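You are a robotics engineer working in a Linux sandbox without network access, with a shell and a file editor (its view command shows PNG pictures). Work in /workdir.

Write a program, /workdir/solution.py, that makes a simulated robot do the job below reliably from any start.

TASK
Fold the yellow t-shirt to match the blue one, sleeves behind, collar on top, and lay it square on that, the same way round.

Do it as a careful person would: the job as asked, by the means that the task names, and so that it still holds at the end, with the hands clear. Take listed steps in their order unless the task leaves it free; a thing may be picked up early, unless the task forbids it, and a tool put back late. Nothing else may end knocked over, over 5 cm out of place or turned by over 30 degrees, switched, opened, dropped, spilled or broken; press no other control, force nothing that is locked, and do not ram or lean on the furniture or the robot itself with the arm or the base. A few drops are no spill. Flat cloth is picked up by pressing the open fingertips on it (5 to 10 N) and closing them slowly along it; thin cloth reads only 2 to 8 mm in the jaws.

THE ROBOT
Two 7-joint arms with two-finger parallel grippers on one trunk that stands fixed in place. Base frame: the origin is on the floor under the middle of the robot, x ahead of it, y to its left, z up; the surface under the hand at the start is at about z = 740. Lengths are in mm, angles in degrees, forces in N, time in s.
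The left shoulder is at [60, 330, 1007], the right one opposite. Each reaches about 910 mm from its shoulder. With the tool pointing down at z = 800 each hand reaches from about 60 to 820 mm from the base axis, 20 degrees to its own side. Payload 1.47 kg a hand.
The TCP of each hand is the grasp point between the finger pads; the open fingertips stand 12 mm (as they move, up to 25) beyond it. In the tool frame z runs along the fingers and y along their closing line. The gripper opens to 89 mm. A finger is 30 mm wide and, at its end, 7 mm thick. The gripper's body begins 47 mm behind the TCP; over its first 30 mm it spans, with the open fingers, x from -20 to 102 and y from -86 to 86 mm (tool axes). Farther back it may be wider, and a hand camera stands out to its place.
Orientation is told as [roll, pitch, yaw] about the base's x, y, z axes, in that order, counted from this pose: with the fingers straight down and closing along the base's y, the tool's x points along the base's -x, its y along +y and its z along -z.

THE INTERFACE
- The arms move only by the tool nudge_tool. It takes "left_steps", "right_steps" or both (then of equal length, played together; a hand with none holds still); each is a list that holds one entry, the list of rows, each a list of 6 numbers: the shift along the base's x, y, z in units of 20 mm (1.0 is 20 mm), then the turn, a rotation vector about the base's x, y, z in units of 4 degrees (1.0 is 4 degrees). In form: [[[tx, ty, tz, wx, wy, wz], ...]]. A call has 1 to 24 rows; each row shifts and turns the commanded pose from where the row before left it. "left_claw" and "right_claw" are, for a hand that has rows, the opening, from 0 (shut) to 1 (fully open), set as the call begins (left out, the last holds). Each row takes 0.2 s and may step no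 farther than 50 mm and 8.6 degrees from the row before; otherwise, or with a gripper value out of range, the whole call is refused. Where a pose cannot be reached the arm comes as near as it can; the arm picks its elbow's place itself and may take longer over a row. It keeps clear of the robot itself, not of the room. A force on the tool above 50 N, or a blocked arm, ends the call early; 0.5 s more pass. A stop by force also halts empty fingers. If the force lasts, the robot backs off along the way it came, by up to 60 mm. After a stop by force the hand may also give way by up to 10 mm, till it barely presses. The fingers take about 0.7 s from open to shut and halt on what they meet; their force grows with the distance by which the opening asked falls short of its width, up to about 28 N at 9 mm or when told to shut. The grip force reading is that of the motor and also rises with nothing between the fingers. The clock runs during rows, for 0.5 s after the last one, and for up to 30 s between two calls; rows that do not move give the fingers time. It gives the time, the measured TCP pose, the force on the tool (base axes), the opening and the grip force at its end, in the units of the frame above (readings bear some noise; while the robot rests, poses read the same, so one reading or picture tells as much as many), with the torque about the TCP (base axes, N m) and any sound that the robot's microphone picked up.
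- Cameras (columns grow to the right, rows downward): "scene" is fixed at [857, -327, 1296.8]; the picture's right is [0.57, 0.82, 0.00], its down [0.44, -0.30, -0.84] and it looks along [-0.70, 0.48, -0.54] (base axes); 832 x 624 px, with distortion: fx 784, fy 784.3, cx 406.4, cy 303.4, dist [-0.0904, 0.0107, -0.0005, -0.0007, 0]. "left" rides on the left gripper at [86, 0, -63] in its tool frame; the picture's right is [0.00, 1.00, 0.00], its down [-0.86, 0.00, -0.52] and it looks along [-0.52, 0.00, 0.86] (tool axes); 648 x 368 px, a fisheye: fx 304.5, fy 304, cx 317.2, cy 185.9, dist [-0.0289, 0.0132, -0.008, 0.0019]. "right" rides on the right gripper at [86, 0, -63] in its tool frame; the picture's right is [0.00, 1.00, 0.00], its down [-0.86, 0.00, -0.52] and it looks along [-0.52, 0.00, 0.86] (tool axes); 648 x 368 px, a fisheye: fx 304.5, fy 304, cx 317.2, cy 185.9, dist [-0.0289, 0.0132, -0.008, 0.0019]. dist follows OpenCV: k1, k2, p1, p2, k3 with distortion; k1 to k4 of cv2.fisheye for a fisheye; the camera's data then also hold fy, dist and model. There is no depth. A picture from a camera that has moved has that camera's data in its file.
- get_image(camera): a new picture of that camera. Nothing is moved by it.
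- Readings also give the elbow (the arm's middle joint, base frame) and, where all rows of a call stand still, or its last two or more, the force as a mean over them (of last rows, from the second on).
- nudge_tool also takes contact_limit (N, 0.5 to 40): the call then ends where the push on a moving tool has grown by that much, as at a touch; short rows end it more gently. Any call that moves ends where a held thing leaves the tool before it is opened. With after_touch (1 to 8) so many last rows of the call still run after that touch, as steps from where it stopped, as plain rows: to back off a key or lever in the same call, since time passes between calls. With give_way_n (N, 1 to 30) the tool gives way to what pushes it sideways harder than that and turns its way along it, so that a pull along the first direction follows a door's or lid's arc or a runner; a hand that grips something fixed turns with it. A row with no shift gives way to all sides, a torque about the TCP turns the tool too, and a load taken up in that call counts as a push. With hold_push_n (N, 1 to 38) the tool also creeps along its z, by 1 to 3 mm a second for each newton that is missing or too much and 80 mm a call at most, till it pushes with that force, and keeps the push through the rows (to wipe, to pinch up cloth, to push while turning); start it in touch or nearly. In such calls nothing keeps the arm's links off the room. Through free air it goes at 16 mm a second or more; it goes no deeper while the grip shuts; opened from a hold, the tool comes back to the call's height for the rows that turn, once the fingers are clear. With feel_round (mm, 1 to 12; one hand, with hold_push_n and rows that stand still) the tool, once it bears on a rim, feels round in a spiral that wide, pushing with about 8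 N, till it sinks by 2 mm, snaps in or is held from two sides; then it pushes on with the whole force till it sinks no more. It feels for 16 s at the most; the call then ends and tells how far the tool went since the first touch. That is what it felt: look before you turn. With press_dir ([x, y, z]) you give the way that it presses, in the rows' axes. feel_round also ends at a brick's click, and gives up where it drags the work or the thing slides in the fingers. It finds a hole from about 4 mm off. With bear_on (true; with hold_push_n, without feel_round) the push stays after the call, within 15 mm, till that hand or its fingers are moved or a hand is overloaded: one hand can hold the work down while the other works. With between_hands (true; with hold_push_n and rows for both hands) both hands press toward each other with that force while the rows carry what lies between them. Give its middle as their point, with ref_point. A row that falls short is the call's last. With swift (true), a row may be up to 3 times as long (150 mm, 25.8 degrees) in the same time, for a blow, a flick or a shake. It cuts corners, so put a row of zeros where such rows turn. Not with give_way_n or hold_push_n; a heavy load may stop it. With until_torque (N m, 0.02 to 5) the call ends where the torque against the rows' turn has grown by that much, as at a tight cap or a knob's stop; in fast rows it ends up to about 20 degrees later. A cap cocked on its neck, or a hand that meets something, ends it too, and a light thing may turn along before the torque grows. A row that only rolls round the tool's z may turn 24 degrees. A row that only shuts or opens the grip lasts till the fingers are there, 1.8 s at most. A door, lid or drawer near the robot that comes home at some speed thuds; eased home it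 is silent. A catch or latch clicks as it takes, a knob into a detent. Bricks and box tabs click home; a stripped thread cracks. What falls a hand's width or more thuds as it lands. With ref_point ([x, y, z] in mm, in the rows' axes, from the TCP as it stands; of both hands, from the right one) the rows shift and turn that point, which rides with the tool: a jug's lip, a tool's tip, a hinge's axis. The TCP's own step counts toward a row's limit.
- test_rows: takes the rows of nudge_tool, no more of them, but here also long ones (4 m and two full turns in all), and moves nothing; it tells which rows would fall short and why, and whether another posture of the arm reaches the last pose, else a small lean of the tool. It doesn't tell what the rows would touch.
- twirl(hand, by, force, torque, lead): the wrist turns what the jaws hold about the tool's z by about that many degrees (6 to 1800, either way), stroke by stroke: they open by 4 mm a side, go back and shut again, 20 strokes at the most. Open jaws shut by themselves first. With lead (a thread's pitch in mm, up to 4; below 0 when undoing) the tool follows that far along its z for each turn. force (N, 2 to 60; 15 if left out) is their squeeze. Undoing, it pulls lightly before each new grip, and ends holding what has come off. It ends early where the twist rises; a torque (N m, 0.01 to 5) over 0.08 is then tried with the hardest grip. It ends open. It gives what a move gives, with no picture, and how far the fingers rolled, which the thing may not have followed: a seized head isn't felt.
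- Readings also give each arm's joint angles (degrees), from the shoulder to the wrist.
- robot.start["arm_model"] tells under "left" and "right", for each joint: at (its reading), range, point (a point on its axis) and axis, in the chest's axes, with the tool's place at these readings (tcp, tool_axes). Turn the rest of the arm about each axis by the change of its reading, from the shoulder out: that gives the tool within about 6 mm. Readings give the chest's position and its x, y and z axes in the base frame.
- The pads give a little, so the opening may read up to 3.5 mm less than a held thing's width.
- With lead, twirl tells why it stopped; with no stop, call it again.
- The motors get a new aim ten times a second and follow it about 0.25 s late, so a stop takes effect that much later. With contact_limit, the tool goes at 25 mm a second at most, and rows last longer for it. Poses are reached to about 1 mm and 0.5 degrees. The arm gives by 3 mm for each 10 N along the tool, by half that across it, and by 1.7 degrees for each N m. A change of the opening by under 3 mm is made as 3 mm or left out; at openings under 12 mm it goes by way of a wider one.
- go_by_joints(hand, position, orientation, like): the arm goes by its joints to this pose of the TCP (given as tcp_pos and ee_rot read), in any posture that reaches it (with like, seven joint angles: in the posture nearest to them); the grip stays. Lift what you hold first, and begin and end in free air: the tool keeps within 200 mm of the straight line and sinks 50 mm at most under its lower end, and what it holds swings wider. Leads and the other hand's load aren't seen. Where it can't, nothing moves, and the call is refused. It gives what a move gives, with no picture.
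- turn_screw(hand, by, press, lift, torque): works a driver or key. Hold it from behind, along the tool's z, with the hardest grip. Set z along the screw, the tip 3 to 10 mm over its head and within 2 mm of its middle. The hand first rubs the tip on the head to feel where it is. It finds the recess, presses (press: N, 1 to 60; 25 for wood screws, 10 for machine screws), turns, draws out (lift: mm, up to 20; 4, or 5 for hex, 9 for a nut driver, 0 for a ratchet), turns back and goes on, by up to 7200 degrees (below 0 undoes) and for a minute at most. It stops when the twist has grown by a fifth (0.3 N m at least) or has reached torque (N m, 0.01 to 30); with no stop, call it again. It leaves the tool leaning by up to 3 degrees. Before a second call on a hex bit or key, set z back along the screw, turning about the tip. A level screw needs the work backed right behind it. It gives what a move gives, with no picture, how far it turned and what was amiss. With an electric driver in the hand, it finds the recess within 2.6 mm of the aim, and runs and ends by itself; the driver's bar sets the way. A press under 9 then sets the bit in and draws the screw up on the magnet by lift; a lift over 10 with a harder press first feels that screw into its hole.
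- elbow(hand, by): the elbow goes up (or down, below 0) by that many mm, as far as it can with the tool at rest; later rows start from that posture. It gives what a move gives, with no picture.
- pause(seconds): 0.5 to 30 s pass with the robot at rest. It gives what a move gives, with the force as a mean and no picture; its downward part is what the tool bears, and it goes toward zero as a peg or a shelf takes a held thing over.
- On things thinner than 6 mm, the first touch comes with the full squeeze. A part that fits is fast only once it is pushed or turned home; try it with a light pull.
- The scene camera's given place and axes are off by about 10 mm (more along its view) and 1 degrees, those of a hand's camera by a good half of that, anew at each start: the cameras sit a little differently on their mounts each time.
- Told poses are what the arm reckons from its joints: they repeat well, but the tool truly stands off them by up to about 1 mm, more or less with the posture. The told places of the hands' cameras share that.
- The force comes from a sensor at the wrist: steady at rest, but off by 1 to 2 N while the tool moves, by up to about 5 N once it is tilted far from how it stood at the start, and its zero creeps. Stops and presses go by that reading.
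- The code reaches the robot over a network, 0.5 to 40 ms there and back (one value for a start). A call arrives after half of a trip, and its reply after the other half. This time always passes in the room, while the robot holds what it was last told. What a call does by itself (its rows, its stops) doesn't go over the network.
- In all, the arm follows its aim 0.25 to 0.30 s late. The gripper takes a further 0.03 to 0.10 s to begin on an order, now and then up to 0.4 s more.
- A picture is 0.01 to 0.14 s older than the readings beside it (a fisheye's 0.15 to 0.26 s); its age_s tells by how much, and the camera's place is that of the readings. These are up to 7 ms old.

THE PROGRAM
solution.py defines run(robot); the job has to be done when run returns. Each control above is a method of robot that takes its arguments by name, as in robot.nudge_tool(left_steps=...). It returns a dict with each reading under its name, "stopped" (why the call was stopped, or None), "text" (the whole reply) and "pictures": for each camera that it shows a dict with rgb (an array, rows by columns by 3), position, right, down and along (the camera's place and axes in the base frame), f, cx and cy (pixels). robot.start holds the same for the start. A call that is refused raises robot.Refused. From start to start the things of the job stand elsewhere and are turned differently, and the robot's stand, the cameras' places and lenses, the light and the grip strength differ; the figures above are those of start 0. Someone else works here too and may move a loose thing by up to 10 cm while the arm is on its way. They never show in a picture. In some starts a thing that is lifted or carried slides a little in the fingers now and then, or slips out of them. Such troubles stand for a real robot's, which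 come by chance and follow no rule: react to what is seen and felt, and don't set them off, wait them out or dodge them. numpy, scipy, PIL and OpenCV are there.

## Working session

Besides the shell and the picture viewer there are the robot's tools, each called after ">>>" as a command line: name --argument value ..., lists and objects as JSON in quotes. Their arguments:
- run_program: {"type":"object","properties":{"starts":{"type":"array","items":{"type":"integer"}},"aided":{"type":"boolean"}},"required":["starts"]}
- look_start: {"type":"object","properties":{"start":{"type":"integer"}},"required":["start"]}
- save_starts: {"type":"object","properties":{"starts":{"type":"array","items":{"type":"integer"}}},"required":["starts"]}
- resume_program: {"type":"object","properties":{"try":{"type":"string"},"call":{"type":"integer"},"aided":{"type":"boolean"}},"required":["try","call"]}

Start 0 reads:
clock: 0.0
left_tcp_pos: [423.5, 187.1, 1024.6]
left_ee_rot: [0.0, 0.0, 0.1]
left_ft_force: [0.0, 0.0, 0.0]
left_moment: [0.0, 0.0, 0.0]
left_grip_width: 88.8
left_grip_force: 0.1
left_joint angles: [38.8, -17.5, -15.2, 124.7, -4.8, 72.4, -154.2]
left_elbow: [37.1, 365.9, 1302.1]
right_tcp_pos: [423.8, -186.0, 1060.6]
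right_ee_rot: [0.0, 0.0, -0.2]
right_ft_force: [0.0, 0.0, 0.0]
right_moment: [0.0, 0.0, 0.0]
right_grip_width: 88.8
right_grip_force: 0.1
right_joint angles: [82.5, -28.6, -48.1, 118.2, -21.1, 82.4, -138.7]
right_elbow: [85.0, -443.8, 1281.1]
chest position: [0.1, -0.0, 1007.0]
chest axes: [[1.0, 0.0004, 0.0], [-0.0004, 1.0, 0.0], [0.0, 0.0, 1.0]]
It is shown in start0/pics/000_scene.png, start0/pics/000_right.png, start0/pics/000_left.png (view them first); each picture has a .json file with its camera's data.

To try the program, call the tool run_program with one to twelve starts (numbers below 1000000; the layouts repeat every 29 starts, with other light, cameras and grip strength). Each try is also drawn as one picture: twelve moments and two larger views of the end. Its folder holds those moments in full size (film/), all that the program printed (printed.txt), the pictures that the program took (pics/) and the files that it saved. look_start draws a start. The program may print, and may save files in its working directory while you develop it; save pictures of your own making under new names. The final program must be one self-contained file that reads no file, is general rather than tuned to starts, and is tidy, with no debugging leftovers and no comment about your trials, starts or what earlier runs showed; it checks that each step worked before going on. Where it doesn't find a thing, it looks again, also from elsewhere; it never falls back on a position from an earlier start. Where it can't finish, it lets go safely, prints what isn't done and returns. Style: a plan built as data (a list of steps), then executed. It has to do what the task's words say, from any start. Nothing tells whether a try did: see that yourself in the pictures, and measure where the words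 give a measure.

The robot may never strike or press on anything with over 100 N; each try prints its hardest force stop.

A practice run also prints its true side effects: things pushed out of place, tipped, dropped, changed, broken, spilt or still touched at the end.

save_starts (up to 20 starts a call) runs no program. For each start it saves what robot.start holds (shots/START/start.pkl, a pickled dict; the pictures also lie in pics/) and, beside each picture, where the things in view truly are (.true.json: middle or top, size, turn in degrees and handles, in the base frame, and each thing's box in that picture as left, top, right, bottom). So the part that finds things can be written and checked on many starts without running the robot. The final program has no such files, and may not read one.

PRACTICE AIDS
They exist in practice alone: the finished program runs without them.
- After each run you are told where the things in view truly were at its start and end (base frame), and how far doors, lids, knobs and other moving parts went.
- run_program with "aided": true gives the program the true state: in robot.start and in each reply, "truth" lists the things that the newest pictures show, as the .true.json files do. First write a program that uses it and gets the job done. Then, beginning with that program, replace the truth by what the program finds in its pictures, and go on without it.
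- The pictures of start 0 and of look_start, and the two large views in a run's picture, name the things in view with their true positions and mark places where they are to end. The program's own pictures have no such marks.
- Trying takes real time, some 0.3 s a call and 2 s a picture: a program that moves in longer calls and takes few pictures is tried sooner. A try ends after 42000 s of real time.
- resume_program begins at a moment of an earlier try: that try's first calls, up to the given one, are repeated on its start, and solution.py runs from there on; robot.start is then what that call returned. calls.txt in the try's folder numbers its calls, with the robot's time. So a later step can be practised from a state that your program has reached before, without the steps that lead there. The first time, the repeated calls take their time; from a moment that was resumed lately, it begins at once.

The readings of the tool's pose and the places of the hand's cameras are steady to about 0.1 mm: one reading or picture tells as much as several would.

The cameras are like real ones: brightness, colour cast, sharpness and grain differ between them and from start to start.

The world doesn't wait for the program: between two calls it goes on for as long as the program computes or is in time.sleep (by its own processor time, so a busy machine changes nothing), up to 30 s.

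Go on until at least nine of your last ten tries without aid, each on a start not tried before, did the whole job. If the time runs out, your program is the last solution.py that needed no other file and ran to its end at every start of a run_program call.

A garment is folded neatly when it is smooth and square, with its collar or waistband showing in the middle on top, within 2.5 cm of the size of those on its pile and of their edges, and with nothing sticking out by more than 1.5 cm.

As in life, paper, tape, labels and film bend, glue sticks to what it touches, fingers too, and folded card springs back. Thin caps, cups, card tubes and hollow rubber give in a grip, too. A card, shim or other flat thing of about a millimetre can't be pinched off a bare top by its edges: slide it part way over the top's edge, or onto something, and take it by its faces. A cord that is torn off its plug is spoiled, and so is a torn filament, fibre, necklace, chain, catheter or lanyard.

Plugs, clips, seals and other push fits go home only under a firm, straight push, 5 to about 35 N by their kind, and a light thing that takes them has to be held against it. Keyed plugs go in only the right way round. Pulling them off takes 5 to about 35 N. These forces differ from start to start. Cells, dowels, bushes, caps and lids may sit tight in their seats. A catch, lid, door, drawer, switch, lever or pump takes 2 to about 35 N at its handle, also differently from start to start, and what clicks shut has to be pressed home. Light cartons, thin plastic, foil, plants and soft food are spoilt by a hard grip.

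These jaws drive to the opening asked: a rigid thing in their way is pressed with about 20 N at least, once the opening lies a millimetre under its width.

```bash
cd /workdir; ls -laR . | head -50; cat start0/pics/*.json; nproc; free -g; python3 -c "import cv2, numpy, scipy; print(cv2.__version__, numpy.__version__, scipy.__version__)"; pip list 2>/dev/null
```

```text
.:
total 16
drwxr-xr-x  4 agent agent 4096 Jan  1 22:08 .
drwxr-xr-x 22 root  root  4096 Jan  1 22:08 ..
drwxr-xr-x  2 agent agent 4096 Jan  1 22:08 pics
drwxr-xr-x  3 agent agent 4096 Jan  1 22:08 start0

./pics:
total 8
drwxr-xr-x 2 agent agent 4096 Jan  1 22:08 .
drwxr-xr-x 4 agent agent 4096 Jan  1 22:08 ..

./start0:
total 12
drwxr-xr-x 3 agent agent 4096 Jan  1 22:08 .
drwxr-xr-x 4 agent agent 4096 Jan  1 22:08 ..
drwxr-xr-x 2 agent agent 4096 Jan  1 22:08 pics

./start0/pics:
total 1376
drwxr-xr-x 2 agent agent   4096 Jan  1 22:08 .
drwxr-xr-x 3 agent agent   4096 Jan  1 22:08 ..
-rw-r--r-- 1 agent agent    269 Jan  1  1970 000_left.json
-rw-r--r-- 1 agent agent 297051 Jan  1  1970 000_left.png
-rw-r--r-- 1 agent agent    268 Jan  1  1970 000_right.json
-rw-r--r-- 1 agent agent 349637 Jan  1  1970 000_right.png
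-rw-r--r-- 1 agent agent    274 Jan  1  1970 000_scene.json
-rw-r--r-- 1 agent agent 734841 Jan  1  1970 000_scene.png
{"position": [338.2, 187.4, 1087.8], "right": [-0.0039, 1.0, 0.0017], "down": [0.8553, 0.0025, 0.5182], "along": [0.5182, 0.0035, -0.8553], "f": 304.5, "cx": 317.2, "cy": 185.9, "fy": 304.0, "dist": [-0.0289, 0.0132, -0.008, 0.0019], "model": "fisheye", "age_s": 0.213}{"position": [338.4, -185.0, 1122.8], "right": [0.002, 1.0, 0.0007], "down": [0.8548, -0.0021, 0.519], "along": [0.519, -0.0004, -0.8548], "f": 304.5, "cx": 317.2, "cy": 185.9, "fy": 304.0, "dist": [-0.0289, 0.0132, -0.008, 0.0019], "model": "fisheye", "age_s": 0.238}{"position": [857.0, -327.0, 1296.8], "right": [0.566, 0.8244, 0.0], "down": [0.4414, -0.3031, -0.8446], "along": [-0.6963, 0.478, -0.5354], "f": 784.0, "cx": 406.4, "cy": 303.4, "fy": 784.3, "dist": [-0.0904, 0.0107, -0.0005, -0.0007, 0], "model": "radial", "age_s": 0.116}2
               total        used        free      shared  buff/cache   available
Mem:               3           0           3           0           0           3
Swap:              0           0           0
4.12.0 2.3.5 1.16.1
```

View /workdir/start0/pics/000_scene.png

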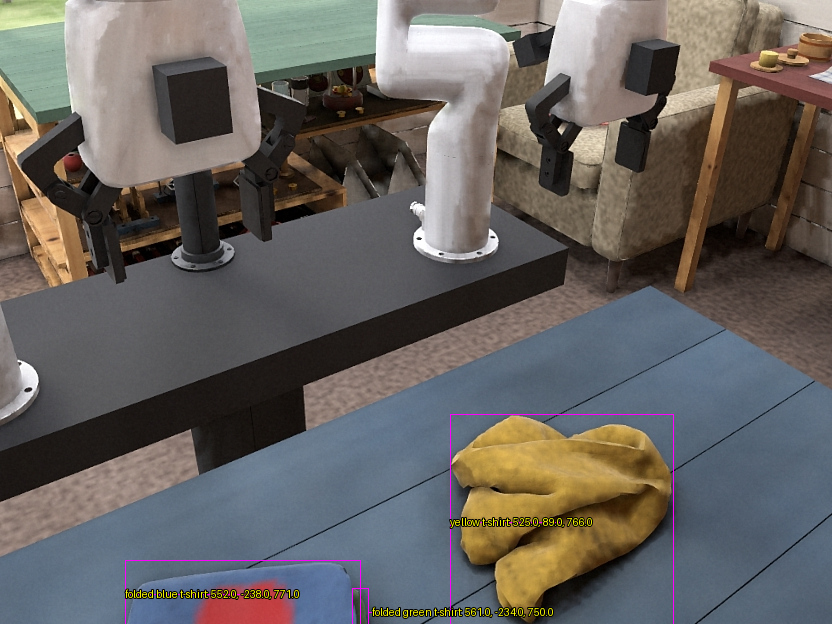

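View /workdir/start0/pics/000_right.png

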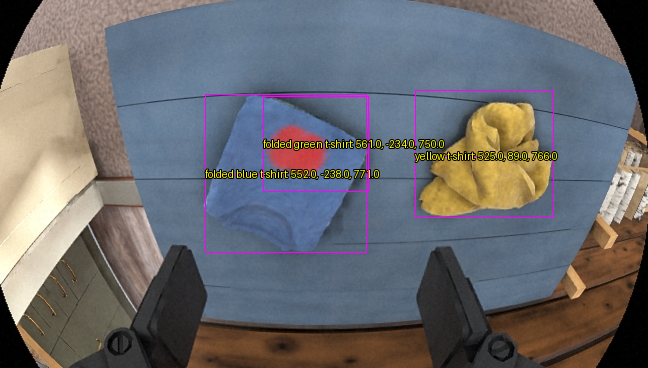

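View /workdir/start0/pics/000_left.png

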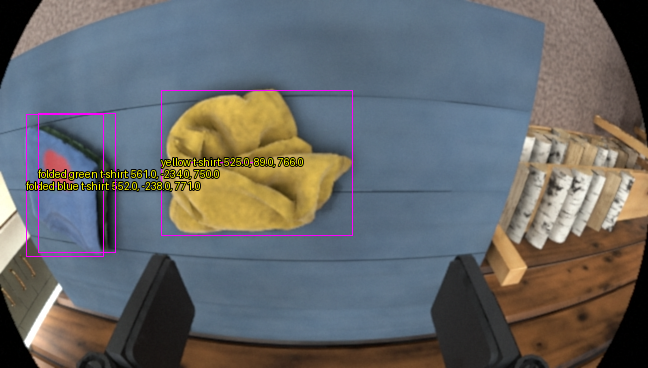

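>>> save_starts --starts '[0,1,2,3,4,5,6,7,8,9,10,11,12,13,14,15,16,17,18,19]'

```text
shots/0: start.pkl, pics/000_scene.true.json, pics/000_right.true.json, pics/000_left.true.json
shots/1: start.pkl, pics/000_scene.true.json, pics/000_right.true.json, pics/000_left.true.json
shots/2: start.pkl, pics/000_scene.true.json, pics/000_right.true.json, pics/000_left.true.json
shots/3: start.pkl, pics/000_scene.true.json, pics/000_right.true.json, pics/000_left.true.json
shots/4: start.pkl, pics/000_scene.true.json, pics/000_right.true.json, pics/000_left.true.json
shots/5: start.pkl, pics/000_scene.true.json, pics/000_right.true.json, pics/000_left.true.json
shots/6: start.pkl, pics/000_scene.true.json, pics/000_right.true.json, pics/000_left.true.json
shots/7: start.pkl, pics/000_scene.true.json, pics/000_right.true.json, pics/000_left.true.json
shots/8: start.pkl, pics/000_scene.true.json, pics/000_right.true.json, pics/000_left.true.json
shots/9: start.pkl, pics/000_scene.true.json, pics/000_right.true.json, pics/000_left.true.json
shots/10: start.pkl, pics/000_scene.true.json, pics/000_right.true.json, pics/000_left.true.json
shots/11: start.pkl, pics/000_scene.true.json, pics/000_right.true.json, pics/000_left.true.json
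shots/12: start.pkl, pics/000_scene.true.json, pics/000_right.true.json, pics/000_left.true.json
shots/13: start.pkl, pics/000_scene.true.json, pics/000_right.true.json, pics/000_left.true.json
shots/14: start.pkl, pics/000_scene.true.json, pics/000_right.true.json, pics/000_left.true.json
shots/15: start.pkl, pics/000_scene.true.json, pics/000_right.true.json, pics/000_left.true.json
shots/16: start.pkl, pics/000_scene.true.json, pics/000_right.true.json, pics/000_left.true.json
shots/17: start.pkl, pics/000_scene.true.json, pics/000_right.true.json, pics/000_left.true.json
shots/18: start.pkl, pics/000_scene.true.json, pics/000_right.true.json, pics/000_left.true.json
shots/19: start.pkl, pics/000_scene.true.json, pics/000_right.true.json, pics/000_left.true.json
```

>>> look_start --start 1

```text
clock: 0.0
left_tcp_pos: [425.1, 241.8, 1004.2]
left_ee_rot: [0.0, 0.1, 0.0]
left_ft_force: [0.0, 0.0, 0.0]
left_moment: [0.0, 0.0, 0.0]
left_grip_width: 88.8
left_grip_force: 0.1
left_joint angles: [33.4, -20.3, -17.4, 130.1, -6.4, 69.6, -160.8]
left_elbow: [23.0, 372.9, 1299.0]
right_tcp_pos: [429.3, -173.3, 1076.6]
right_ee_rot: [0.0, 0.0, 0.0]
right_ft_force: [0.0, 0.0, 0.0]
right_moment: [0.0, 0.0, 0.0]
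right_grip_width: 88.8
right_grip_force: 0.0
right_joint angles: [83.8, -25.5, -48.6, 113.9, -19.0, 83.9, -139.7]
right_elbow: [89.1, -427.9, 1285.8]
chest position: [0.0, 0.1, 1006.9]
chest axes: [[1.0, 0.0004, 0.0], [-0.0004, 1.0, 0.0], [0.0, 0.0, 1.0]]
pictures: runs/002_start1/pics/000_scene.png, runs/002_start1/pics/000_right.png, runs/002_start1/pics/000_left.png
```

>>> save_starts --starts '[20,21,22,23,24,25,26,27,28,29,30,31]'

```text
shots/20: start.pkl, pics/000_scene.true.json, pics/000_right.true.json, pics/000_left.true.json
shots/21: start.pkl, pics/000_scene.true.json, pics/000_right.true.json, pics/000_left.true.json
shots/22: start.pkl, pics/000_scene.true.json, pics/000_right.true.json, pics/000_left.true.json
shots/23: start.pkl, pics/000_scene.true.json, pics/000_right.true.json, pics/000_left.true.json
shots/24: start.pkl, pics/000_scene.true.json, pics/000_right.true.json, pics/000_left.true.json
shots/25: start.pkl, pics/000_scene.true.json, pics/000_right.true.json, pics/000_left.true.json
shots/26: start.pkl, pics/000_scene.true.json, pics/000_right.true.json, pics/000_left.true.json
shots/27: start.pkl, pics/000_scene.true.json, pics/000_right.true.json, pics/000_left.true.json
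shots/28: start.pkl, pics/000_scene.true.json, pics/000_right.true.json, pics/000_left.true.json
shots/29: start.pkl, pics/000_scene.true.json, pics/000_right.true.json, pics/000_left.true.json
shots/30: start.pkl, pics/000_scene.true.json, pics/000_right.true.json, pics/000_left.true.json
shots/31: start.pkl, pics/000_scene.true.json, pics/000_right.true.json, pics/000_left.true.json
```

```bash
cd /workdir; ls -R shots/0; cat shots/0/pics/*.true.json; python3 -c "
import pickle
s=pickle.load(open('shots/0/start.pkl','rb'))
for k,v in s.items():
    if k=='pictures':
        for c,p in v.items():
            print(c,{a:(b if a!='rgb' else b.shape) for a,b in p.items()})
    else: print(k,v)
"; which gcc g++ cc clang; python3 --version; python3 -c "import numba" ; python3 -c "import torch"; python3 -c "import mujoco"; python3 -c "import matplotlib"; python3 -c "import skimage"; python3 -c "import sklearn"
```

```text
shots/0:
pics
start.pkl

shots/0/pics:
000_left.json
000_left.png
000_left.true.json
000_right.json
000_right.png
000_right.true.json
000_scene.json
000_scene.png
000_scene.true.json
{"time_s": 0.0, "things": [{"name": "yellow t-shirt", "centre": [525.0, 89.0, 766.0], "corners": [[422.0, 144.0, 745.0], [449.0, 23.0, 771.0], [606.0, -18.0, 747.0], [578.0, 191.0, 748.0]], "top_z": 813.0, "own_corners": [[541.0, 79.0, 741.0], [518.0, 142.0, 741.0], [503.0, 181.0, 745.0], [577.0, 5.0, 741.0]], "lies_open": 0.24, "neck": [545.0, 202.0, 741.0], "box": [161, 90, 352, 235]}, {"name": "folded blue t-shirt", "centre": [552.0, -238.0, 771.0], "size": [189.0, 229.0, 21.0], "yaw": -116.0, "tilt": 0, "foot_top_z": [761.0, 782.0], "box": [26, 114, 103, 256]}, {"name": "folded green t-shirt", "centre": [561.0, -234.0, 750.0], "size": [189.0, 229.0, 21.0], "yaw": -119.0, "tilt":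 0, "foot_top_z": [738.0, 762.0], "box": [38, 113, 115, 252]}]}{"time_s": 0.0, "things": [{"name": "yellow t-shirt", "centre": [525.0, 89.0, 766.0], "corners": [[422.0, 144.0, 745.0], [449.0, 23.0, 771.0], [606.0, -18.0, 747.0], [578.0, 191.0, 748.0]], "top_z": 813.0, "own_corners": [[541.0, 79.0, 741.0], [518.0, 142.0, 741.0], [503.0, 181.0, 745.0], [577.0, 5.0, 741.0]], "lies_open": 0.24, "neck": [545.0, 202.0, 741.0], "box": [415, 90, 553, 217]}, {"name": "folded blue t-shirt", "centre": [552.0, -238.0, 771.0], "size": [189.0, 229.0, 21.0], "yaw": -116.0, "tilt": 0, "foot_top_z": [761.0, 782.0], "box": [205, 94, 366, 252]}, {"name": "folded green t-shirt", "centre": [561.0, -234.0, 750.0], "size": [189.0, 229.0, 21.0], "yaw": -119.0, "tilt": 0, "foot_top_z": [738.0, 762.0], "box": [263, 96, 368, 191]}]}{"time_s": 0.0, "things": [{"name": "yellow t-shirt", "centre": [525.0, 89.0, 766.0], "corners": [[422.0, 144.0, 745.0], [449.0, 23.0, 771.0], [606.0, -18.0, 747.0], [578.0, 191.0, 748.0]], "top_z": 813.0, "own_corners": [[541.0, 79.0, 741.0], [518.0, 142.0, 741.0], [503.0, 181.0, 745.0], [577.0, 5.0, 741.0]], "lies_open": 0.24, "neck": [545.0, 202.0, 741.0], "box": [450, 414, 673, 625]}, {"name": "folded blue t-shirt", "centre": [552.0, -238.0, 771.0], "size": [189.0, 229.0, 21.0], "yaw": -116.0, "tilt": 0, "foot_top_z": [761.0, 782.0], "box": [125, 560, 360, 634]}, {"name": "folded green t-shirt", "centre": [561.0, -234.0, 750.0], "size": [189.0, 229.0, 21.0], "yaw": -119.0, "tilt": 0, "foot_top_z": [738.0, 762.0], "box": [352, 588, 368, 634]}]}stopped None
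text clock: 0.0
left_tcp_pos: [423.5, 187.1, 1024.6]
left_ee_rot: [0.0, 0.0, 0.1]
left_ft_force: [0.0, 0.0, 0.0]
left_moment: [0.0, 0.0, 0.0]
left_grip_width: 88.8
left_grip_force: 0.1
left_joint angles: [38.8, -17.5, -15.2, 124.7, -4.8, 72.4, -154.2]
left_elbow: [37.1, 365.9, 1302.1]
right_tcp_pos: [423.8, -186.0, 1060.6]
right_ee_rot: [0.0, 0.0, -0.2]
right_ft_force: [0.0, 0.0, 0.0]
right_moment: [0.0, 0.0, 0.0]
right_grip_width: 88.8
right_grip_force: 0.1
right_joint angles: [82.5, -28.6, -48.1, 118.2, -21.1, 82.4, -138.7]
right_elbow: [85.0, -443.8, 1281.1]
chest position: [0.1, -0.0, 1007.0]
chest axes: [[1.0, 0.0004, 0.0], [-0.0004, 1.0, 0.0], [0.0, 0.0, 1.0]]
clock 0.0
left_tcp_pos [423.5, 187.1, 1024.6]
left_ee_rot [0.0, 0.0, 0.1]
left_ft_force [0.0, 0.0, 0.0]
left_moment [0.0, 0.0, 0.0]
left_grip_width 88.8
left_grip_force 0.1
left_joint angles [38.8, -17.5, -15.2, 124.7, -4.8, 72.4, -154.2]
left_elbow [37.1, 365.9, 1302.1]
right_tcp_pos [423.8, -186.0, 1060.6]
right_ee_rot [0.0, 0.0, -0.2]
right_ft_force [0.0, 0.0, 0.0]
right_moment [0.0, 0.0, 0.0]
right_grip_width 88.8
right_grip_force 0.1
right_joint angles [82.5, -28.6, -48.1, 118.2, -21.1, 82.4, -138.7]
right_elbow [85.0, -443.8, 1281.1]
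chest position [0.1, -0.0, 1007.0]
chest axes [[1.0, 0.0004, 0.0], [-0.0004, 1.0, 0.0], [0.0, 0.0, 1.0]]
scene {'position': array([ 857. , -327. , 1296.8]), 'right': array([0.566 , 0.8244, 0.    ]), 'down': array([ 0.4414, -0.3031, -0.8446]), 'along': array([-0.6963,  0.478 , -0.5354]), 'f': 784.0, 'cx': 406.4, 'cy': 303.4, 'fy': 784.3, 'dist': array([-0.0904,  0.0107, -0.0005, -0.0007,  0.    ]), 'model': 'radial', 'age_s': 0.116, 'rgb': (624, 832, 3)}
right {'position': array([ 338.4, -185. , 1122.8]), 'right': array([2.e-03, 1.e+00, 7.e-04]), 'down': array([ 0.8548, -0.0021,  0.519 ]), 'along': array([ 5.190e-01, -4.000e-04, -8.548e-01]), 'f': 304.5, 'cx': 317.2, 'cy': 185.9, 'fy': 304.0, 'dist': array([-0.0289,  0.0132, -0.008 ,  0.0019]), 'model': 'fisheye', 'age_s': 0.238, 'rgb': (368, 648, 3)}
left {'position': array([ 338.2,  187.4, 1087.8]), 'right': array([-0.0039,  1.    ,  0.0017]), 'down': array([0.8553, 0.0025, 0.5182]), 'along': array([ 0.5182,  0.0035, -0.8553]), 'f': 304.5, 'cx': 317.2, 'cy': 185.9, 'fy': 304.0, 'dist': array([-0.0289,  0.0132, -0.008 ,  0.0019]), 'model': 'fisheye', 'age_s': 0.213, 'rgb': (368, 648, 3)}
arm_model {'left': {'at': [38.77, -17.55, -15.19, 124.68, -4.76, 72.36, -154.22], 'range': [[-175.0, 175.0], [-116.0, 118.0], [-175.0, 175.0], [-3.0, 181.0], [-175.0, 175.0], [-95.0, 178.0], [-175.0, 175.0]], 'point': [[60.0, 330.0, 0.0], [60.0, 330.0, 0.0], [-8.9, 385.3, 279.4], [37.4, 365.8, 294.6], [355.4, 219.9, 264.3], [355.4, 219.9, 264.3], [423.8, 187.0, 167.3]], 'axis': [[0.0, 0.0, -1.0], [0.6262, 0.7797, 0.0], [0.2351, -0.1888, -0.9535], [0.4095, 0.9089, -0.079], [-0.8586, 0.4132, 0.3033], [0.4337, 0.9011, 0.0001], [0.0003, -0.0003, 1.0]], 'slides': [False, False, False, False, False, False, False], 'tcp': [423.8, 187.0, 17.5],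 'tool_axes': [[-1.0, -0.0014, 0.0003], [-0.0014, 1.0, 0.0003], [-0.0003, 0.0003, -1.0]]}, 'right': {'at': [82.5, -28.62, -48.14, 118.16, -21.14, 82.39, -138.72], 'range': [[-175.0, 175.0], [-116.0, 118.0], [-175.0, 175.0], [-3.0, 181.0], [-175.0, 175.0], [-95.0, 178.0], [-175.0, 175.0]], 'point': [[60.0, -330.0, 0.0], [60.0, -330.0, 0.0], [41.7, -469.1, 257.2], [84.5, -443.7, 274.0], [366.2, -235.7, 300.3], [366.2, -235.7, 300.3], [423.5, -185.9, 203.3]], 'axis': [[0.0, 0.0, 1.0], [-0.9915, 0.1304, 0.0], [-0.0625, -0.4748, 0.8778], [-0.5763, 0.7353, 0.3567], [0.7479, 0.6505, -0.1325], [-0.6564, 0.7544, -0.0009], [0.0006, -0.0007, -1.0]], 'slides': [False, False, False, False, False, False, False], 'tcp': [423.6, -186.0, 53.5], 'tool_axes': [[-1.0, 0.0044, -0.0006], [0.0044, 1.0, -0.0007], [0.0006, -0.0007, -1.0]]}}
Python 3.13.15which: no gcc in (/usr/local/sbin:/usr/local/bin:/usr/sbin:/usr/bin:/sbin:/bin)
which: no g++ in (/usr/local/sbin:/usr/local/bin:/usr/sbin:/usr/bin:/sbin:/bin)
which: no cc in (/usr/local/sbin:/usr/local/bin:/usr/sbin:/usr/bin:/sbin:/bin)
which: no clang in (/usr/local/sbin:/usr/local/bin:/usr/sbin:/usr/bin:/sbin:/bin)
Traceback (most recent call last):
  File "<string>", line 1, in <module>
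    import numba
ModuleNotFoundError: No module named 'numba'
Traceback (most recent call last):
  File "<string>", line 1, in <module>
    import torch
ModuleNotFoundError: No module named 'torch'
Traceback (most recent call last):
  File "<string>", line 1, in <module>
    import matplotlib
ModuleNotFoundError: No module named 'matplotlib'
Traceback (most recent call last):
  File "<string>", line 1, in <module>
    import skimage
ModuleNotFoundError: No module named 'skimage'
Traceback (most recent call last):
  File "<string>", line 1, in <module>
    import sklearn
ModuleNotFoundError: No module named 'sklearn'
```

```bash
cd /workdir; mkdir -p tools view; cat > tools/montage.py <<'E'
import sys, cv2, numpy as np
def montage(files, out, cols=3, scale=1.0, labels=None):
    ims=[]
    for i,f in enumerate(files):
        im=cv2.imread(f) if isinstance(f,str) else f.copy()
        if scale!=1: im=cv2.resize(im,None,fx=scale,fy=scale,interpolation=cv2.INTER_AREA if scale<1 else cv2.INTER_CUBIC)
        lab=labels[i] if labels else (f[-30:] if isinstance(f,str) else str(i))
        cv2.putText(im,lab,(4,14),cv2.FONT_HERSHEY_SIMPLEX,0.45,(0,0,0),3); cv2.putText(im,lab,(4,14),cv2.FONT_HERSHEY_SIMPLEX,0.45,(255,255,255),1)
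        ims.append(im)
    h=max(i.shape[0] for i in ims); w=max(i.shape[1] for i in ims)
    rows=(len(ims)+cols-1)//cols
    M=np.zeros((rows*h,cols*w,3),np.uint8)
    for k,im in enumerate(ims):
        M[(k//cols)*h:(k//cols)*h+im.shape[0],(k%cols)*w:(k%cols)*w+im.shape[1]]=im
    cv2.imwrite(out,M)
if __name__=='__main__':
    montage(sys.argv[4:],sys.argv[1],int(sys.argv[2]),float(sys.argv[3]))
E
python3 tools/montage.py view/r.jpg 4 0.75 $(for i in $(seq 0 15); do echo shots/$i/pics/000_right.png; done)
python3 tools/montage.py view/r2.jpg 4 0.75 $(for i in $(seq 16 31); do echo shots/$i/pics/000_right.png; done)
python3 tools/montage.py view/s.jpg 4 0.5 $(for i in $(seq 0 15); do echo shots/$i/pics/000_scene.png; done)
python3 - <<'E'
import json,pickle
for i in range(32):
    T={}
    for c in ('left','right','scene'):
        for t in json.load(open(f'shots/{i}/pics/000_{c}.true.json'))['things']:
            T[t['name']]=t
    s=pickle.load(open(f'shots/{i}/start.pkl','rb'))
    print(i, s['chest position'], s['pictures']['scene']['position'], s['left_tcp_pos'], s['right_tcp_pos'])
    for n,t in T.items():
        print('    ',n,t['centre'],t.get('size'),t.get('yaw'),t.get('foot_top_z'),t.get('lies_open'),t.get('top_z'))
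E
```

```text
0 [0.1, -0.0, 1007.0] [ 857.  -327.  1296.8] [423.5, 187.1, 1024.6] [423.8, -186.0, 1060.6]
     yellow t-shirt [525.0, 89.0, 766.0] None None None 0.24 813.0
     folded blue t-shirt [552.0, -238.0, 771.0] [189.0, 229.0, 21.0] -116.0 [761.0, 782.0] None None
     folded green t-shirt [561.0, -234.0, 750.0] [189.0, 229.0, 21.0] -119.0 [738.0, 762.0] None None
1 [0.0, 0.1, 1006.9] [ 719.9 -271.  1442.9] [425.1, 241.8, 1004.2] [429.3, -173.3, 1076.6]
     yellow t-shirt [490.0, 69.0, 766.0] None None None 0.24 813.0
     folded blue t-shirt [508.0, -228.0, 771.0] [189.0, 229.0, 21.0] -117.0 [761.0, 782.0] None None
     folded green t-shirt [516.0, -224.0, 750.0] [189.0, 229.0, 21.0] -120.0 [738.0, 762.0] None None
2 [-0.1, 0.0, 1006.9] [ 861.8  632.4 1281.2] [436.3, 373.6, 1013.5] [510.3, -58.3, 1103.5]
     yellow t-shirt [601.0, 139.0, 766.0] None None None 0.24 813.0
     folded blue t-shirt [584.0, -102.0, 771.0] [189.0, 229.0, 21.0] -90.0 [761.0, 782.0] None None
     folded green t-shirt [594.0, -100.0, 750.0] [189.0, 229.0, 21.0] -93.0 [738.0, 762.0] None None
3 [0.1, -0.1, 1007.1] [ 817.3  357.7 1360.9] [420.2, 194.3, 1013.8] [427.1, -178.8, 1060.5]
     yellow t-shirt [586.0, -35.0, 766.0] None None None 0.24 813.0
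     folded blue t-shirt [533.0, -388.0, 771.0] [189.0, 229.0, 21.0] -100.0 [761.0, 782.0] None None
     folded green t-shirt [543.0, -390.0, 750.0] [189.0, 229.0, 21.0] -103.0 [738.0, 762.0] None None
4 [-0.1, -0.0, 1007.1] [ 801.7 -229.  1251.6] [300.5, 393.0, 1005.3] [389.1, 46.0, 1066.7]
     yellow t-shirt [552.0, 238.0, 766.0] None None None 0.24 814.0
     folded blue t-shirt [570.0, 16.0, 771.0] [189.0, 229.0, 21.0] -118.0 [761.0, 782.0] None None
     folded green t-shirt [579.0, 19.0, 750.0] [189.0, 229.0, 21.0] -121.0 [738.0, 762.0] None None
5 [-0.1, 0.2, 1007.2] [ 748.    -2.4 1481.8] [441.3, 323.9, 1046.6] [452.3, -97.6, 1025.5]
     yellow t-shirt [474.0, 136.0, 766.0] None None None 0.24 813.0
     folded blue t-shirt [463.0, -223.0, 771.0] [189.0, 229.0, 21.0] -98.0 [761.0, 782.0] None None
     folded green t-shirt [473.0, -227.0, 750.0] [189.0, 229.0, 21.0] -101.0 [738.0, 762.0] None None
6 [0.0, 0.0, 1007.1] [ 854.7  479.1 1333.3] [432.9, 283.2, 1026.0] [384.5, -73.7, 1080.2]
     yellow t-shirt [609.0, 119.0, 766.0] None None None 0.24 813.0
     folded blue t-shirt [638.0, -192.0, 771.0] [189.0, 229.0, 21.0] -62.0 [761.0, 782.0] None None
     folded green t-shirt [644.0, -187.0, 750.0] [189.0, 229.0, 21.0] -65.0 [738.0, 762.0] None None
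7 [-0.1, -0.1, 1007.0] [ 765.3  478.5 1456.9] [403.0, 329.2, 1079.9] [386.8, -60.1, 1080.7]
     yellow t-shirt [622.0, 155.0, 766.0] None None None 0.24 813.0
     folded blue t-shirt [589.0, -148.0, 771.0] [189.0, 229.0, 21.0] -60.0 [761.0, 782.0] None None
     folded green t-shirt [595.0, -143.0, 750.0] [189.0, 229.0, 21.0] -62.0 [738.0, 762.0] None None
8 [-0.0, -0.0, 1006.9] [ 715.2  468.8 1303.1] [415.2, 204.0, 1093.7] [429.6, -173.3, 1006.5]
     yellow t-shirt [493.0, -56.0, 766.0] None None None 0.24 813.0
     folded blue t-shirt [494.0, -379.0, 771.0] [189.0, 229.0, 21.0] -87.0 [761.0, 782.0] None None
     folded green t-shirt [506.0, -373.0, 750.0] [189.0, 229.0, 21.0] -89.0 [738.0, 762.0] None None
9 [-0.0, 0.2, 1007.0] [ 627.9 -232.3 1494.5] [463.6, 237.8, 1049.5] [365.6, -140.6, 1084.9]
     yellow t-shirt [498.0, 78.0, 766.0] None None None 0.24 813.0
     folded blue t-shirt [465.0, -253.0, 771.0] [189.0, 229.0, 21.0] -98.0 [761.0, 782.0] None None
     folded green t-shirt [474.0, -257.0, 750.0] [189.0, 229.0, 21.0] -100.0 [738.0, 762.0] None None
10 [0.1, 0.1, 1007.0] [ 619.6 -375.4 1328.7] [406.7, 221.0, 1045.3] [452.4, -99.3, 1002.2]
     yellow t-shirt [461.0, 65.0, 766.0] None None None 0.24 813.0
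     folded blue t-shirt [559.0, -288.0, 771.0] [189.0, 229.0, 21.0] -95.0 [761.0, 782.0] None None
     folded green t-shirt [569.0, -290.0, 750.0] [189.0, 229.0, 21.0] -98.0 [738.0, 762.0] None None
11 [-0.1, -0.2, 1007.1] [ 747.6   -4.7 1462.7] [397.3, 237.0, 1049.7] [439.5, -144.8, 1015.9]
     yellow t-shirt [487.0, 11.0, 766.0] None None None 0.24 813.0
     folded blue t-shirt [463.0, -257.0, 771.0] [189.0, 229.0, 21.0] -110.0 [761.0, 782.0] None None
     folded green t-shirt [473.0, -254.0, 750.0] [189.0, 229.0, 21.0] -113.0 [738.0, 762.0] None None
12 [0.0, -0.0, 1006.9] [ 537.6 -575.2 1264.7] [435.3, 156.7, 1004.0] [411.3, -211.8, 1031.3]
     yellow t-shirt [495.0, -65.0, 766.0] None None None 0.24 813.0
     folded blue t-shirt [446.0, -332.0, 771.0] [189.0, 229.0, 21.0] -105.0 [761.0, 782.0] None None
     folded green t-shirt [455.0, -332.0, 750.0] [189.0, 229.0, 21.0] -108.0 [738.0, 762.0] None None
13 [-0.2, 0.1, 1007.0] [ 857.7 -521.5 1427.3] [457.9, 416.3, 1009.9] [462.1, 23.0, 1009.7]
     yellow t-shirt [453.0, 136.0, 766.0] None None None 0.24 813.0
     folded blue t-shirt [544.0, -167.0, 771.0] [189.0, 229.0, 21.0] -111.0 [761.0, 782.0] None None
     folded green t-shirt [553.0, -163.0, 750.0] [189.0, 229.0, 21.0] -114.0 [738.0, 762.0] None None
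14 [0.1, 0.0, 1007.1] [ 710.4  -51.4 1522.2] [471.8, 456.1, 1010.3] [386.2, -62.2, 1091.1]
     yellow t-shirt [469.0, 110.0, 766.0] None None None 0.24 813.0
     folded blue t-shirt [471.0, -257.0, 771.0] [189.0, 229.0, 21.0] -90.0 [761.0, 782.0] None None
     folded green t-shirt [481.0, -254.0, 750.0] [189.0, 229.0, 21.0] -93.0 [738.0, 762.0] None None
15 [-0.1, -0.0, 1007.0] [ 928.4  193.4 1425.3] [422.2, 327.5, 1009.8] [452.0, -98.2, 1025.2]
     yellow t-shirt [610.0, 197.0, 766.0] None None None 0.24 813.0
     folded blue t-shirt [571.0, -155.0, 771.0] [189.0, 229.0, 21.0] -72.0 [761.0, 782.0] None None
     folded green t-shirt [580.0, -145.0, 750.0] [189.0, 229.0, 21.0] -74.0 [738.0, 762.0] None None
16 [-0.0, 0.0, 1007.0] [  95.6 -347.2 1484.5] [424.9, 183.5, 1052.1] [551.0, -279.7, 1011.9]
     yellow t-shirt [507.0, -21.0, 766.0] None None None 0.24 813.0
     folded blue t-shirt [598.0, -318.0, 771.0] [189.0, 229.0, 21.0] -92.0 [761.0, 782.0] None None
     folded green t-shirt [608.0, -317.0, 750.0] [189.0, 229.0, 21.0] -94.0 [738.0, 762.0] None None
17 [0.1, -0.1, 1007.0] [  97.7  850.  1292.5] [420.5, 503.1, 1080.7] [456.5, 75.2, 1013.5]
     yellow t-shirt [377.0, 361.0, 766.0] None None None 0.24 813.0
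     folded blue t-shirt [461.0, 20.0, 771.0] [189.0, 229.0, 21.0] -73.0 [761.0, 782.0] None None
     folded green t-shirt [470.0, 31.0, 750.0] [189.0, 229.0, 21.0] -75.0 [738.0, 762.0] None None
18 [-0.1, 0.1, 1007.0] [ 792.1 -313.9 1368.5] [451.8, 98.3, 1051.3] [417.5, -200.1, 1028.7]
     yellow t-shirt [478.0, -27.0, 766.0] None None None 0.24 813.0
     folded blue t-shirt [619.0, -328.0, 771.0] [189.0, 229.0, 21.0] -116.0 [761.0, 782.0] None None
     folded green t-shirt [628.0, -324.0, 750.0] [189.0, 229.0, 21.0] -118.0 [738.0, 762.0] None None
19 [-0.0, 0.0, 1007.2] [ 780.8  153.9 1530.3] [509.2, 394.1, 1059.8] [460.6, -45.1, 996.4]
     yellow t-shirt [397.0, 72.0, 766.0] None None None 0.24 813.0
     folded blue t-shirt [476.0, -143.0, 771.0] [189.0, 229.0, 21.0] -79.0 [761.0, 782.0] None None
     folded green t-shirt [486.0, -131.0, 750.0] [189.0, 229.0, 21.0] -81.0 [738.0, 762.0] None None
20 [0.1, 0.1, 1007.0] [ -19.8 -324.  1398.6] [435.6, 157.0, 1032.6] [429.1, -173.0, 1024.7]
     yellow t-shirt [479.0, -66.0, 766.0] None None None 0.24 813.0
     folded blue t-shirt [434.0, -356.0, 771.0] [189.0, 229.0, 21.0] -114.0 [761.0, 782.0] None None
     folded green t-shirt [443.0, -351.0, 750.0] [189.0, 229.0, 21.0] -116.0 [738.0, 762.0] None None
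21 [0.0, 0.0, 1007.1] [ 724.3  427.4 1387.5] [384.8, 256.9, 1105.0] [386.9, -60.3, 1055.9]
     yellow t-shirt [507.0, 125.0, 766.0] None None None 0.24 813.0
     folded blue t-shirt [488.0, -273.0, 771.0] [189.0, 229.0, 21.0] -96.0 [761.0, 782.0] None None
     folded green t-shirt [498.0, -276.0, 750.0] [189.0, 229.0, 21.0] -99.0 [738.0, 762.0] None None
22 [0.1, 0.1, 1007.1] [ 865.5 -230.4 1398.6] [421.4, 191.6, 1084.9] [446.4, -205.1, 1086.2]
     yellow t-shirt [565.0, 8.0, 766.0] None None None 0.24 813.0
     folded blue t-shirt [495.0, -266.0, 771.0] [189.0, 229.0, 21.0] -88.0 [761.0, 782.0] None None
     folded green t-shirt [505.0, -261.0, 750.0] [189.0, 229.0, 21.0] -91.0 [738.0, 762.0] None None
23 [-0.0, 0.1, 1007.0] [ 778.8  211.6 1427. ] [400.4, 231.0, 1056.5] [448.4, -115.7, 1039.9]
     yellow t-shirt [502.0, 34.0, 766.0] None None None 0.24 813.0
     folded blue t-shirt [421.0, -223.0, 771.0] [189.0, 229.0, 21.0] -84.0 [761.0, 782.0] None None
     folded green t-shirt [433.0, -215.0, 750.0] [189.0, 229.0, 21.0] -87.0 [738.0, 762.0] None None
24 [0.2, -0.0, 1006.9] [ 843.6 -118.6 1458.4] [438.0, 150.5, 1020.3] [444.9, -310.7, 1045.4]
     yellow t-shirt [489.0, -6.0, 766.0] None None None 0.24 813.0
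     folded blue t-shirt [546.0, -421.0, 771.0] [189.0, 229.0, 21.0] -100.0 [761.0, 782.0] None None
     folded green t-shirt [556.0, -424.0, 750.0] [189.0, 229.0, 21.0] -102.0 [738.0, 762.0] None None
25 [-0.0, 0.2, 1007.1] [ 801.2  480.  1328.7] [382.4, 260.6, 1104.5] [446.6, -120.9, 1022.4]
     yellow t-shirt [558.0, 128.0, 766.0] None None None 0.24 813.0
     folded blue t-shirt [450.0, -257.0, 771.0] [189.0, 229.0, 21.0] -88.0 [761.0, 782.0] None None
     folded green t-shirt [461.0, -252.0, 750.0] [189.0, 229.0, 21.0] -90.0 [738.0, 762.0] None None
26 [0.1, -0.1, 1007.0] [ 808.5   51.1 1454.1] [454.5, 217.1, 1074.6] [361.7, -149.7, 1083.1]
     yellow t-shirt [526.0, -4.0, 766.0] None None None 0.24 813.0
     folded blue t-shirt [539.0, -267.0, 771.0] [189.0, 229.0, 21.0] -100.0 [761.0, 782.0] None None
     folded green t-shirt [549.0, -269.0, 750.0] [189.0, 229.0, 21.0] -103.0 [738.0, 762.0] None None
27 [0.1, 0.1, 1007.0] [ 810.7  132.  1407.7] [450.5, 106.1, 1022.1] [495.5, -287.0, 1002.4]
     yellow t-shirt [533.0, -47.0, 766.0] None None None 0.24 813.0
     folded blue t-shirt [489.0, -380.0, 771.0] [189.0, 229.0, 21.0] -80.0 [761.0, 782.0] None None
     folded green t-shirt [500.0, -368.0, 750.0] [189.0, 229.0, 21.0] -83.0 [738.0, 762.0] None None
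28 [0.0, 0.0, 1007.0] [ 766.6  -84.5 1415.2] [441.5, 139.0, 1036.3] [437.4, -150.8, 1054.0]
     yellow t-shirt [406.0, 37.0, 766.0] None None None 0.24 813.0
     folded blue t-shirt [528.0, -285.0, 771.0] [189.0, 229.0, 21.0] -122.0 [761.0, 782.0] None None
     folded green t-shirt [536.0, -283.0, 750.0] [189.0, 229.0, 21.0] -124.0 [738.0, 762.0] None None
29 [0.0, 0.1, 1007.0] [ 885.5 -241.9 1286.3] [414.4, 205.9, 1036.3] [439.5, -144.5, 996.4]
     yellow t-shirt [525.0, 89.0, 766.0] None None None 0.24 813.0
     folded blue t-shirt [552.0, -238.0, 771.0] [189.0, 229.0, 21.0] -116.0 [761.0, 782.0] None None
     folded green t-shirt [561.0, -234.0, 750.0] [189.0, 229.0, 21.0] -119.0 [738.0, 762.0] None None
30 [0.1, -0.1, 1006.9] [ 503.2 -502.  1267.2] [401.8, 230.2, 1050.6] [371.9, -122.5, 1083.3]
     yellow t-shirt [490.0, 69.0, 766.0] None None None 0.24 813.0
     folded blue t-shirt [508.0, -228.0, 771.0] [189.0, 229.0, 21.0] -117.0 [761.0, 782.0] None None
     folded green t-shirt [516.0, -224.0, 750.0] [189.0, 229.0, 21.0] -120.0 [738.0, 762.0] None None
31 [0.0, 0.0, 1006.8] [ 842.5  560.9 1315.3] [467.8, 345.7, 1071.9] [462.2, 2.5, 1029.2]
     yellow t-shirt [601.0, 139.0, 766.0] None None None 0.24 813.0
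     folded blue t-shirt [584.0, -103.0, 771.0] [189.0, 229.0, 21.0] -90.0 [761.0, 782.0] None None
     folded green t-shirt [594.0, -100.0, 750.0] [189.0, 229.0, 21.0] -93.0 [738.0, 762.0] None None
```

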